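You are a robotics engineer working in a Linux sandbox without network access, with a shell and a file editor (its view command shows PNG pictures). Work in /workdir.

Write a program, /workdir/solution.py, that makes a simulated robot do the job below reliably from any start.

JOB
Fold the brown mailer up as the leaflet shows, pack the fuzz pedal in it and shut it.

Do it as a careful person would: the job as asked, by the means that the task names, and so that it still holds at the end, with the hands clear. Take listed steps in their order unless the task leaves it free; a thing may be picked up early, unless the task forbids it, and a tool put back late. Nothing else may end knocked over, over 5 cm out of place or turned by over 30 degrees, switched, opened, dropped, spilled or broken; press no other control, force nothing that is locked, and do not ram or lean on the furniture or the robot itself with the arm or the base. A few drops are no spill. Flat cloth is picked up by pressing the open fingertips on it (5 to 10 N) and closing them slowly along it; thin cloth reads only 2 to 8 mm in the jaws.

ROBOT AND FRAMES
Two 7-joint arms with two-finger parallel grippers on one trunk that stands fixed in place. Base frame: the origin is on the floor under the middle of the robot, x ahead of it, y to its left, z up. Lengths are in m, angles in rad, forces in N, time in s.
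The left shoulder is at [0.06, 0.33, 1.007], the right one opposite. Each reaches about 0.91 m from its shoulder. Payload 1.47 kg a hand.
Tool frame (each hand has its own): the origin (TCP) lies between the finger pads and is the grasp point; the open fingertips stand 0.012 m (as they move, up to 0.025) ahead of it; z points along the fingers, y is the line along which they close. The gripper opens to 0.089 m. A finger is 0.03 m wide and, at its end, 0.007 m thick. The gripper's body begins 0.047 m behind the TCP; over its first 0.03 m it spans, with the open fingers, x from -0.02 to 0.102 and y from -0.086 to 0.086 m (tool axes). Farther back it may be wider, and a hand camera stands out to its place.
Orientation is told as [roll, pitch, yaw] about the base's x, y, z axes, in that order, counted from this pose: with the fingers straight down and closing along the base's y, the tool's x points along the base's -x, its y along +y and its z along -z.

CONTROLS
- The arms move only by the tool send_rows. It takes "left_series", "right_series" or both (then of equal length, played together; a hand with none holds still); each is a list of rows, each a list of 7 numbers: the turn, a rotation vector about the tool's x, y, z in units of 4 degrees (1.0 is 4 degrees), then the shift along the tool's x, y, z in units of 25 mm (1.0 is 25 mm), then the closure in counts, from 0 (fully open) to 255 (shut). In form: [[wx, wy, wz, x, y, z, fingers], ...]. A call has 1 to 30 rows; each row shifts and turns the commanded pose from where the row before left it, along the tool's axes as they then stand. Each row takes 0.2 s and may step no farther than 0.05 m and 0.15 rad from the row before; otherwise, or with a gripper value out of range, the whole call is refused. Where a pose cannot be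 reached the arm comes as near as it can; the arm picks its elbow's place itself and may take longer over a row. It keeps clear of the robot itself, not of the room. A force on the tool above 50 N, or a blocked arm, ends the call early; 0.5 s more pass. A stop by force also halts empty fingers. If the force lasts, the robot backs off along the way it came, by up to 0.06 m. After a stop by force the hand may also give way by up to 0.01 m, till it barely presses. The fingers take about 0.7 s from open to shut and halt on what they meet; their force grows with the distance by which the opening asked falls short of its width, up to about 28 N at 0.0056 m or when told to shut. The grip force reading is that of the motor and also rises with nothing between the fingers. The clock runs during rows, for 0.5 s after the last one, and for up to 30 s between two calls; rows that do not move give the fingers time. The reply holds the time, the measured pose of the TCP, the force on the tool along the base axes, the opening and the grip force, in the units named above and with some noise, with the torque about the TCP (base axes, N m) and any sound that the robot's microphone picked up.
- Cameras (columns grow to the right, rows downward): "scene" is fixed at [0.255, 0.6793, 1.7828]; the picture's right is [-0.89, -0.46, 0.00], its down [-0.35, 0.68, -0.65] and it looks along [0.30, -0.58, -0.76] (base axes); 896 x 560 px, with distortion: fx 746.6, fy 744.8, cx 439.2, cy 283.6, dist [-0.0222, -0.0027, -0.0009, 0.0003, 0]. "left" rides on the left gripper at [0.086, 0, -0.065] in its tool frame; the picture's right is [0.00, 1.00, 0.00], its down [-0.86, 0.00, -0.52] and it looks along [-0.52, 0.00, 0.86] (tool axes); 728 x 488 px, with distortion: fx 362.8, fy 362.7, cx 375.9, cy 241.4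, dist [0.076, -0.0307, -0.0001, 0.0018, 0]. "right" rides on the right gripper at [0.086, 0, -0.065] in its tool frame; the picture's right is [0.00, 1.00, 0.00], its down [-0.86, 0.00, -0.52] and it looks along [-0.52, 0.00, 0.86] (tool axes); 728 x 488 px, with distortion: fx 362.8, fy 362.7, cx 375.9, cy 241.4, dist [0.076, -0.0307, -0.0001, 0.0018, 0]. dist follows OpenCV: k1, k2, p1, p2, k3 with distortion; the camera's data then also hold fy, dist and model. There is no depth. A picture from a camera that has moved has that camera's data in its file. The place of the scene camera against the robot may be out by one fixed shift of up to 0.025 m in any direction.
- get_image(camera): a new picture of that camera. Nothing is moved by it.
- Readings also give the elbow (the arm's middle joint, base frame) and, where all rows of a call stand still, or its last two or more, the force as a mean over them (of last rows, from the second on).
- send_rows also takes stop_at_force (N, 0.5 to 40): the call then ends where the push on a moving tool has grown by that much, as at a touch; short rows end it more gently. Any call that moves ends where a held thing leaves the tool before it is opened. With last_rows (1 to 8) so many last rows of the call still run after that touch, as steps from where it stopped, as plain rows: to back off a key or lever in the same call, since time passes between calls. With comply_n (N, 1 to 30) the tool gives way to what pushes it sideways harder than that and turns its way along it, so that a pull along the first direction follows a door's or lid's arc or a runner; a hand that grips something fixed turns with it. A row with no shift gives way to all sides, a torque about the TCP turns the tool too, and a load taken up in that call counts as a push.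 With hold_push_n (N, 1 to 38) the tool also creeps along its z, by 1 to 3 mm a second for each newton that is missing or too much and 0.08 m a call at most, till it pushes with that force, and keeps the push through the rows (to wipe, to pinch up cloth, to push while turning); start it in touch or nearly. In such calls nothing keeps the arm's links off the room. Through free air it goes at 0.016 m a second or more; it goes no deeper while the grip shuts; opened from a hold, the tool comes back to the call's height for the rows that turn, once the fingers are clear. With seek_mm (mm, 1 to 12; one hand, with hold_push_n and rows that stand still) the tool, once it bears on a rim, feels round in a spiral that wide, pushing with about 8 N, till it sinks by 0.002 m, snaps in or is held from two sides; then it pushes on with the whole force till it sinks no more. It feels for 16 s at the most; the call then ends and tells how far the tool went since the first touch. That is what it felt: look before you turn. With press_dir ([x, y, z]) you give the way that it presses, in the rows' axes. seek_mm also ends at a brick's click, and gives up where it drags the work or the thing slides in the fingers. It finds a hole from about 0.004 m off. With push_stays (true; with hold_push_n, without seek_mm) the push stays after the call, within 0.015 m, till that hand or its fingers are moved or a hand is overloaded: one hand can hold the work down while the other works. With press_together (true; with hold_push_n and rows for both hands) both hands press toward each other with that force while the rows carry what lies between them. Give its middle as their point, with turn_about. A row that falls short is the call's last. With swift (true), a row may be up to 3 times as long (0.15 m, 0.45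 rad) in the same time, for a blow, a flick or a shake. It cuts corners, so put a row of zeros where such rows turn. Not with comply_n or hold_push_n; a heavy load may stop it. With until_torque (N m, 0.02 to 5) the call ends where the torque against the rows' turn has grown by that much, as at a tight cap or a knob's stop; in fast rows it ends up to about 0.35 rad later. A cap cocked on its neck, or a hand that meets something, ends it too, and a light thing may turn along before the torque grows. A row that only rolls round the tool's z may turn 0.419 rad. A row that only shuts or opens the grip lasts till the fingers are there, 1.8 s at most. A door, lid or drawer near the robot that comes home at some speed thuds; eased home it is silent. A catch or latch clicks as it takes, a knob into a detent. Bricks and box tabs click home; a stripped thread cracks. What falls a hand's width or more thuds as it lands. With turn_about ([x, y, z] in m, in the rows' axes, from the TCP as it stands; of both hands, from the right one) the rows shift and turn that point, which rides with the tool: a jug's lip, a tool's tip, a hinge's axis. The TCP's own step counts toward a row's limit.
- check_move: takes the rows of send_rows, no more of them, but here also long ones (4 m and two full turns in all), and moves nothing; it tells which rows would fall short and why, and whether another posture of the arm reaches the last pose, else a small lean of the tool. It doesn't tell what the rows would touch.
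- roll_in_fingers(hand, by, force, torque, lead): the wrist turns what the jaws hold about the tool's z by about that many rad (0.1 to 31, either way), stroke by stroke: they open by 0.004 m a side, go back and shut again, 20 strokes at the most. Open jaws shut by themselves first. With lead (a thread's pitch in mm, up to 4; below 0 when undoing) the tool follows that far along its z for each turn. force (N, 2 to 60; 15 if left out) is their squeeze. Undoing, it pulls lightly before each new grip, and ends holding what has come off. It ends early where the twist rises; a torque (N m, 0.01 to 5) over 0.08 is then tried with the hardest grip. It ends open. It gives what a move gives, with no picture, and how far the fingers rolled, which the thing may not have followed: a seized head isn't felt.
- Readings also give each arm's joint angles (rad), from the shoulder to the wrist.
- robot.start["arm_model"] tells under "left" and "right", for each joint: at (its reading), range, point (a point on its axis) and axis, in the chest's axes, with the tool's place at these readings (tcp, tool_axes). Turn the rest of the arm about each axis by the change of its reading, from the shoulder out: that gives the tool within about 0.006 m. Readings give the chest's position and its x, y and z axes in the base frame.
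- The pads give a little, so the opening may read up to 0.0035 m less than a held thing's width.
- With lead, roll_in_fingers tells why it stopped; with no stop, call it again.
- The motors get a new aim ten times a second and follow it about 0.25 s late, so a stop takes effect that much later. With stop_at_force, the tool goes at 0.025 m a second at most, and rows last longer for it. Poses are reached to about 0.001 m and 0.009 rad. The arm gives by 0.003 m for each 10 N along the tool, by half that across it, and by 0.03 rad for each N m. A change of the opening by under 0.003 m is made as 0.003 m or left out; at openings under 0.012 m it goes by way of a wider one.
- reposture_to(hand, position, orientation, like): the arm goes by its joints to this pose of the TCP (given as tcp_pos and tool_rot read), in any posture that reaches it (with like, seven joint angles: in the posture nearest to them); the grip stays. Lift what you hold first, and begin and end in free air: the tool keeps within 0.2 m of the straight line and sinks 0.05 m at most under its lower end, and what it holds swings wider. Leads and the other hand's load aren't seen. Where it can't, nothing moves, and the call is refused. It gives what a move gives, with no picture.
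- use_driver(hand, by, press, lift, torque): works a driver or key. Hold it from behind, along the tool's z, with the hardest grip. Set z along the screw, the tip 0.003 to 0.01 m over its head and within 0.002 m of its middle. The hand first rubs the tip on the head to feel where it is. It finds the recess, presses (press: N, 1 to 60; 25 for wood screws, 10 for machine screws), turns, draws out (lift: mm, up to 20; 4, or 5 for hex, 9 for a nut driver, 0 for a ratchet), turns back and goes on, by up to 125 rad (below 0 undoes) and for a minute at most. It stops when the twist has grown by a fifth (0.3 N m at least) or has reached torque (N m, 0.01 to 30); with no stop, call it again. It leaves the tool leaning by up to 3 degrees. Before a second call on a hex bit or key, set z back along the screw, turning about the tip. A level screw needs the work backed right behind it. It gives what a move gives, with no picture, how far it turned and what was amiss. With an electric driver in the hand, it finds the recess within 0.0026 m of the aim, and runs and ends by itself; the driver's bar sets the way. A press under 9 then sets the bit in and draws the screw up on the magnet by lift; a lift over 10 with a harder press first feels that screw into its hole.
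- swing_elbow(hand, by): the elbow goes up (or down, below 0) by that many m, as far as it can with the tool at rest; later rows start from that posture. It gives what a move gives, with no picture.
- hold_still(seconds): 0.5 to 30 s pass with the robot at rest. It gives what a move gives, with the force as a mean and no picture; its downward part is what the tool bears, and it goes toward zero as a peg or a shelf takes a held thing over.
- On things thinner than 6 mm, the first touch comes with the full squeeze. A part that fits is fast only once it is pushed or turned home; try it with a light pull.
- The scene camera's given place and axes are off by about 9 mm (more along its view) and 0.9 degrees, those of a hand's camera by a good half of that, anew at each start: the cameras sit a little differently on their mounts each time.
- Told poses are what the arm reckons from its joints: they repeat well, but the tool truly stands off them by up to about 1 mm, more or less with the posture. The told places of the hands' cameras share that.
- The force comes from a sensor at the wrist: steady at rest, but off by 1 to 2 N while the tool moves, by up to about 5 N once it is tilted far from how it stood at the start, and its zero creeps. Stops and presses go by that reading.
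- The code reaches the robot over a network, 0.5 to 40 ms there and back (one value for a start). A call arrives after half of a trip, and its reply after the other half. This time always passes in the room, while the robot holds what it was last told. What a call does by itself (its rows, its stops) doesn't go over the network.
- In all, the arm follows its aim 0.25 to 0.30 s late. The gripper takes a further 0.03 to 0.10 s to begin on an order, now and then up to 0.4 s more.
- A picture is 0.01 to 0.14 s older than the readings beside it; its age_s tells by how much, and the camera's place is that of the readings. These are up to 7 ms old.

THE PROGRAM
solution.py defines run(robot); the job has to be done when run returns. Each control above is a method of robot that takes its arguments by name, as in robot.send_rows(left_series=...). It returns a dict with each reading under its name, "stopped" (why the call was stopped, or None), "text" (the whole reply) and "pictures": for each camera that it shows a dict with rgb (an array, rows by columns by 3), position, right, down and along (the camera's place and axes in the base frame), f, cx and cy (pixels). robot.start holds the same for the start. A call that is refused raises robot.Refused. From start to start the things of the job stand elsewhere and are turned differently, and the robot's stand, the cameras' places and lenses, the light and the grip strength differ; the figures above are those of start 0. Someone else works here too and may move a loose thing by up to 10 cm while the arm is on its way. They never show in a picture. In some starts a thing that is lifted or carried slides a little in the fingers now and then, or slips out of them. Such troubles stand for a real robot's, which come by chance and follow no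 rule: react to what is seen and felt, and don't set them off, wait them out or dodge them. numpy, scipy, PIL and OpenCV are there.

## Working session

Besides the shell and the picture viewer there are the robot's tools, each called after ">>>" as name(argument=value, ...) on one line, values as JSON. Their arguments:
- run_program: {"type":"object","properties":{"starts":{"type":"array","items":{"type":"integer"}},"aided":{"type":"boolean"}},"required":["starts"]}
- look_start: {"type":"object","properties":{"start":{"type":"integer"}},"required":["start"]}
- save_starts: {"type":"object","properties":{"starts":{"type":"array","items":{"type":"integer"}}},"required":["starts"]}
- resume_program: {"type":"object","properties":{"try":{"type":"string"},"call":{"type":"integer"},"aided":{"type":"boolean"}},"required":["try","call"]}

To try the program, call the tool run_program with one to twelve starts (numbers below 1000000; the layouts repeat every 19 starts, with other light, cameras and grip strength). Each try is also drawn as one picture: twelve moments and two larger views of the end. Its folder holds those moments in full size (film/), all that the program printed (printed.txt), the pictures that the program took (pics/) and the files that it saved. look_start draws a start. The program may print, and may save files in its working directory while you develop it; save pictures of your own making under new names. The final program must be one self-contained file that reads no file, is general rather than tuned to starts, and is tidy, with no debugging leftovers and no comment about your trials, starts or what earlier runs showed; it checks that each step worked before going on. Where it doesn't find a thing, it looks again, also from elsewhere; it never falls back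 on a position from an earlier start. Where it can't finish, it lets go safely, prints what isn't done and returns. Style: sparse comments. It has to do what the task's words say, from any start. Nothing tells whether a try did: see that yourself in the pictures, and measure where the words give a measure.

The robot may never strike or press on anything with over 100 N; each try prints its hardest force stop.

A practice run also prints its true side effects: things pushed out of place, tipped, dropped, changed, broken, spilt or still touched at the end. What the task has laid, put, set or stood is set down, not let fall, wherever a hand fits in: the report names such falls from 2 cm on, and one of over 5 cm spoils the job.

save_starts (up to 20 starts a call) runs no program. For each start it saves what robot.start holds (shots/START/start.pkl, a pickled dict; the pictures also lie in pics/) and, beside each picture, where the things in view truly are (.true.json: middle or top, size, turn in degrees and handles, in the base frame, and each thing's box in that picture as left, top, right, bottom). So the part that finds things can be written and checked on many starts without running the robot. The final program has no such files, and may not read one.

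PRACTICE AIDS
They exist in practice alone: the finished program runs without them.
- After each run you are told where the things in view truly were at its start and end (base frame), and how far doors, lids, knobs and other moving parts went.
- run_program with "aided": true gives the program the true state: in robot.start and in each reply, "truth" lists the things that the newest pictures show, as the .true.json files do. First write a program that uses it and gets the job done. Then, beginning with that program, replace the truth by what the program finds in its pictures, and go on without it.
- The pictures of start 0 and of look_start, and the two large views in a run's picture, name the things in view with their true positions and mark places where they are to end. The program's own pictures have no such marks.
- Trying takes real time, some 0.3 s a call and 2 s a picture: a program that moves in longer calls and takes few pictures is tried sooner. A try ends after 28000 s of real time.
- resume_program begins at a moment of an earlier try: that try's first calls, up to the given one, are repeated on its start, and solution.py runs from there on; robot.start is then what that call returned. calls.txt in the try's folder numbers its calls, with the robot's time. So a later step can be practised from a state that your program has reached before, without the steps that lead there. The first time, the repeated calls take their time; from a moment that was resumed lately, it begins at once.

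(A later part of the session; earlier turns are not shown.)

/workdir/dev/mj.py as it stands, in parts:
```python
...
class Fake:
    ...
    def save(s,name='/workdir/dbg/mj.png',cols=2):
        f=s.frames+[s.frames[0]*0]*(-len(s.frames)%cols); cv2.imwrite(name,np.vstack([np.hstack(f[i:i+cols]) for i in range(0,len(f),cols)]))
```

```bash
cd /workdir && cmp solution.py final_059.py && echo same && wc solution.py && ls runs | grep 059 && grep -n "truth\|open(\|pickle\|imwrite" solution.py; grep -n "#" solution.py | head -80
```

```text
same
 1430  8692 70046 solution.py
059_start112
059_start113
059_start114
059_start115
059_start116
059_start117
059_start118
059_start119
059_start120
059_start121
059_start129
059_start130
511:        # The table's height starts as a guess: it is fitted to the pictures and then felt.
```

View /workdir/runs/059_start121/film.png

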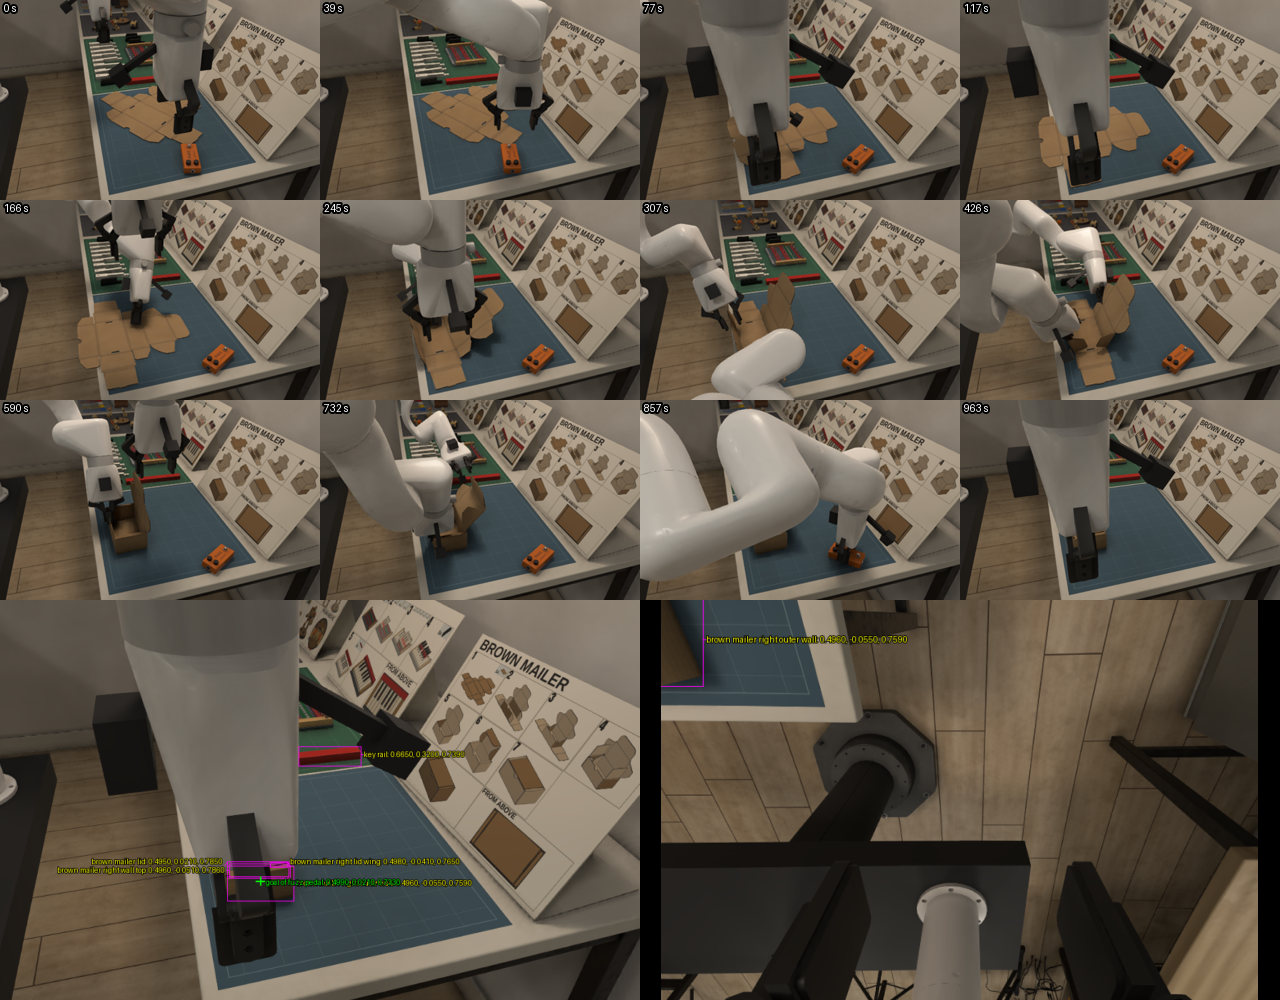

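```bash
cd /workdir && for d in runs/059_*; do echo $d $(ls $d/pics/*.png | tail -3 | xargs -n1 basename | tr '\n' ' '); tail -n 4 $d/printed.txt; done; ls runs/059_start121; tail -12 runs/059_start121/calls.txt | cut -c1-200
```

```text
runs/059_start112 600_right.png 630_right.png 633_right.png
The mailer is folded up, packed and shut.
runs/059_start113 598_right.png 631_right.png 634_right.png
The mailer is folded up, packed and shut.
runs/059_start114 565_right.png 597_right.png 600_right.png
The mailer is folded up, packed and shut.
runs/059_start115 563_right.png 593_right.png 596_right.png
The mailer is folded up, packed and shut.
runs/059_start116 588_right.png 621_right.png 624_right.png
The mailer is folded up, packed and shut.
runs/059_start117 530_right.png 563_right.png 566_right.png
The mailer is folded up, packed and shut.
runs/059_start118 587_right.png 618_right.png 621_right.png
The mailer is folded up, packed and shut.
runs/059_start119 567_right.png 599_right.png 602_right.png
The mailer is folded up, packed and shut.
runs/059_start120 544_right.png 577_right.png 580_right.png
The mailer is folded up, packed and shut.
runs/059_start121 612_right.png 642_right.png 645_right.png
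Could not yet put the pedal in the box: the right hand was stopped: stopped in row 14 (right hand): the held thing left the tool; the commanded pose is now the measured one
The mailer is folded up, packed and shut.
runs/059_start129 625_right.png 653_right.png 656_right.png
The mailer is folded up, packed and shut.
runs/059_start130 618_right.png 648_right.png 651_right.png
Could not yet put the pedal in the box: the right hand was stopped: stopped in row 6 (right hand): the held thing left the tool; the commanded pose is now the measured one
The mailer is folded up, packed and shut.
calls.txt
film
film.png
pics
printed.txt
solution.py
585 947.2 s reposture_to
586 947.2 s check_move
587 948.6 s send_rows
588 948.6 s get_image
589 948.7 s check_move
590 950.2 s send_rows
591 950.3 s get_image
592 952.6 s send_rows
593 954.0 s send_rows
594 957.9 s reposture_to
595 959.2 s send_rows
596 963.0 s reposture_to
```

```bash
cd /workdir && python3 - <<'E'
import glob
from PIL import Image, ImageDraw
ds=sorted(glob.glob('runs/059_*'))
for k,name in ((-2,'end_a'),(-1,'end_b')):
    S=Image.new('RGB',(4*480,3*322))
    for i,d in enumerate(ds):
        p=sorted(glob.glob(d+'/pics/*.png'))[k]
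        im=Image.open(p).convert('RGB').resize((480,322))
        ImageDraw.Draw(im).text((4,4),d[-3:],fill=(255,255,0))
        S.paste(im,((i%4)*480,(i//4)*322))
    S.save(f'/tmp/{name}.png')
E
```

```text
(no output)
```

View /tmp/end_a.png

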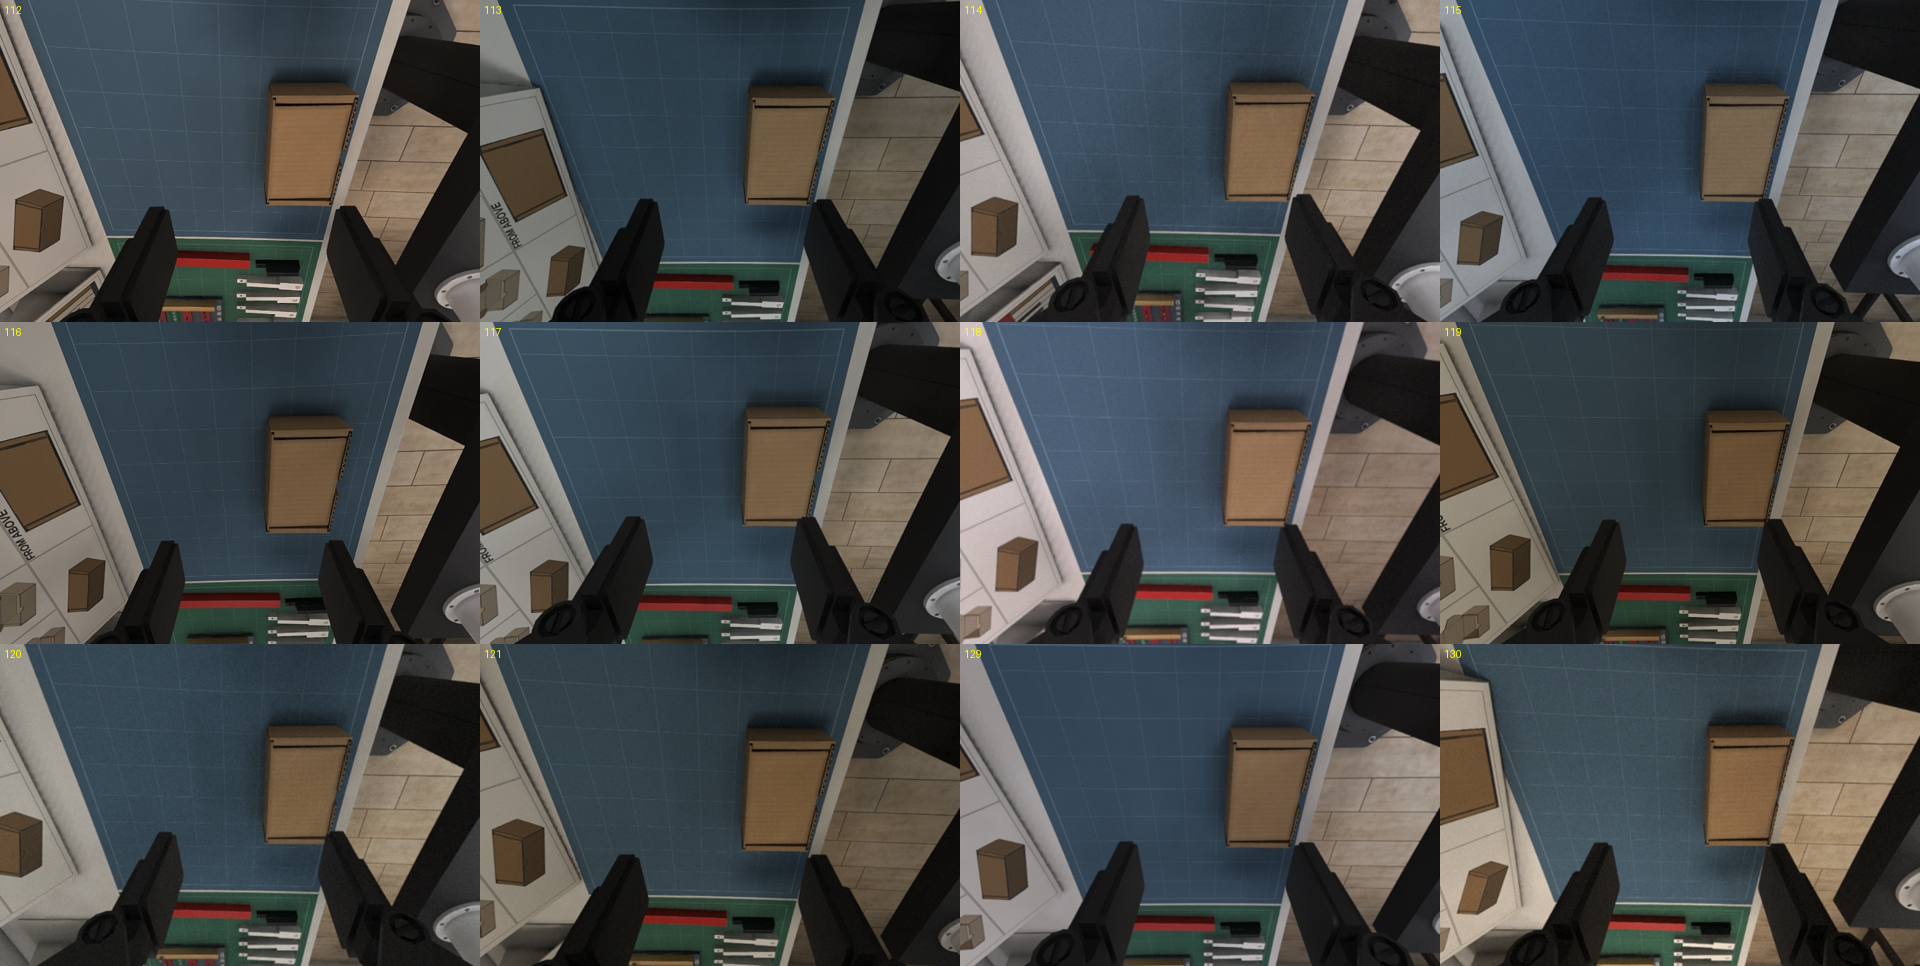

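View /tmp/end_b.png

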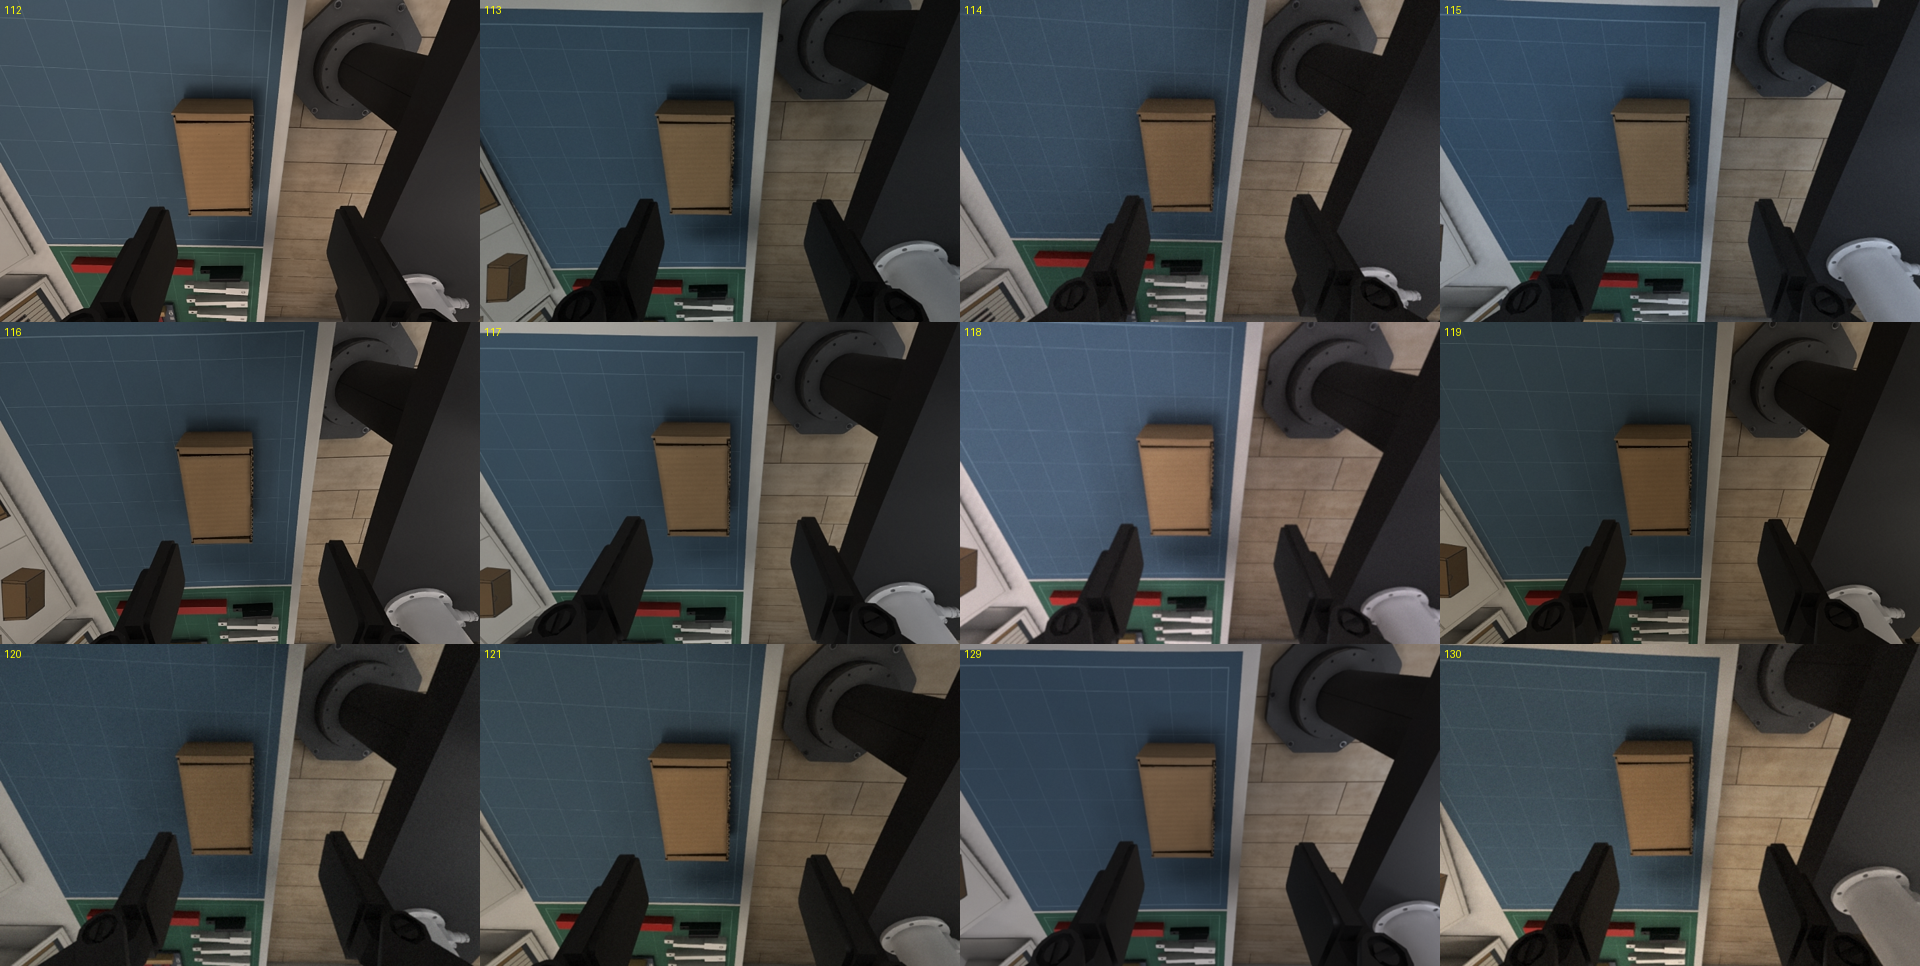

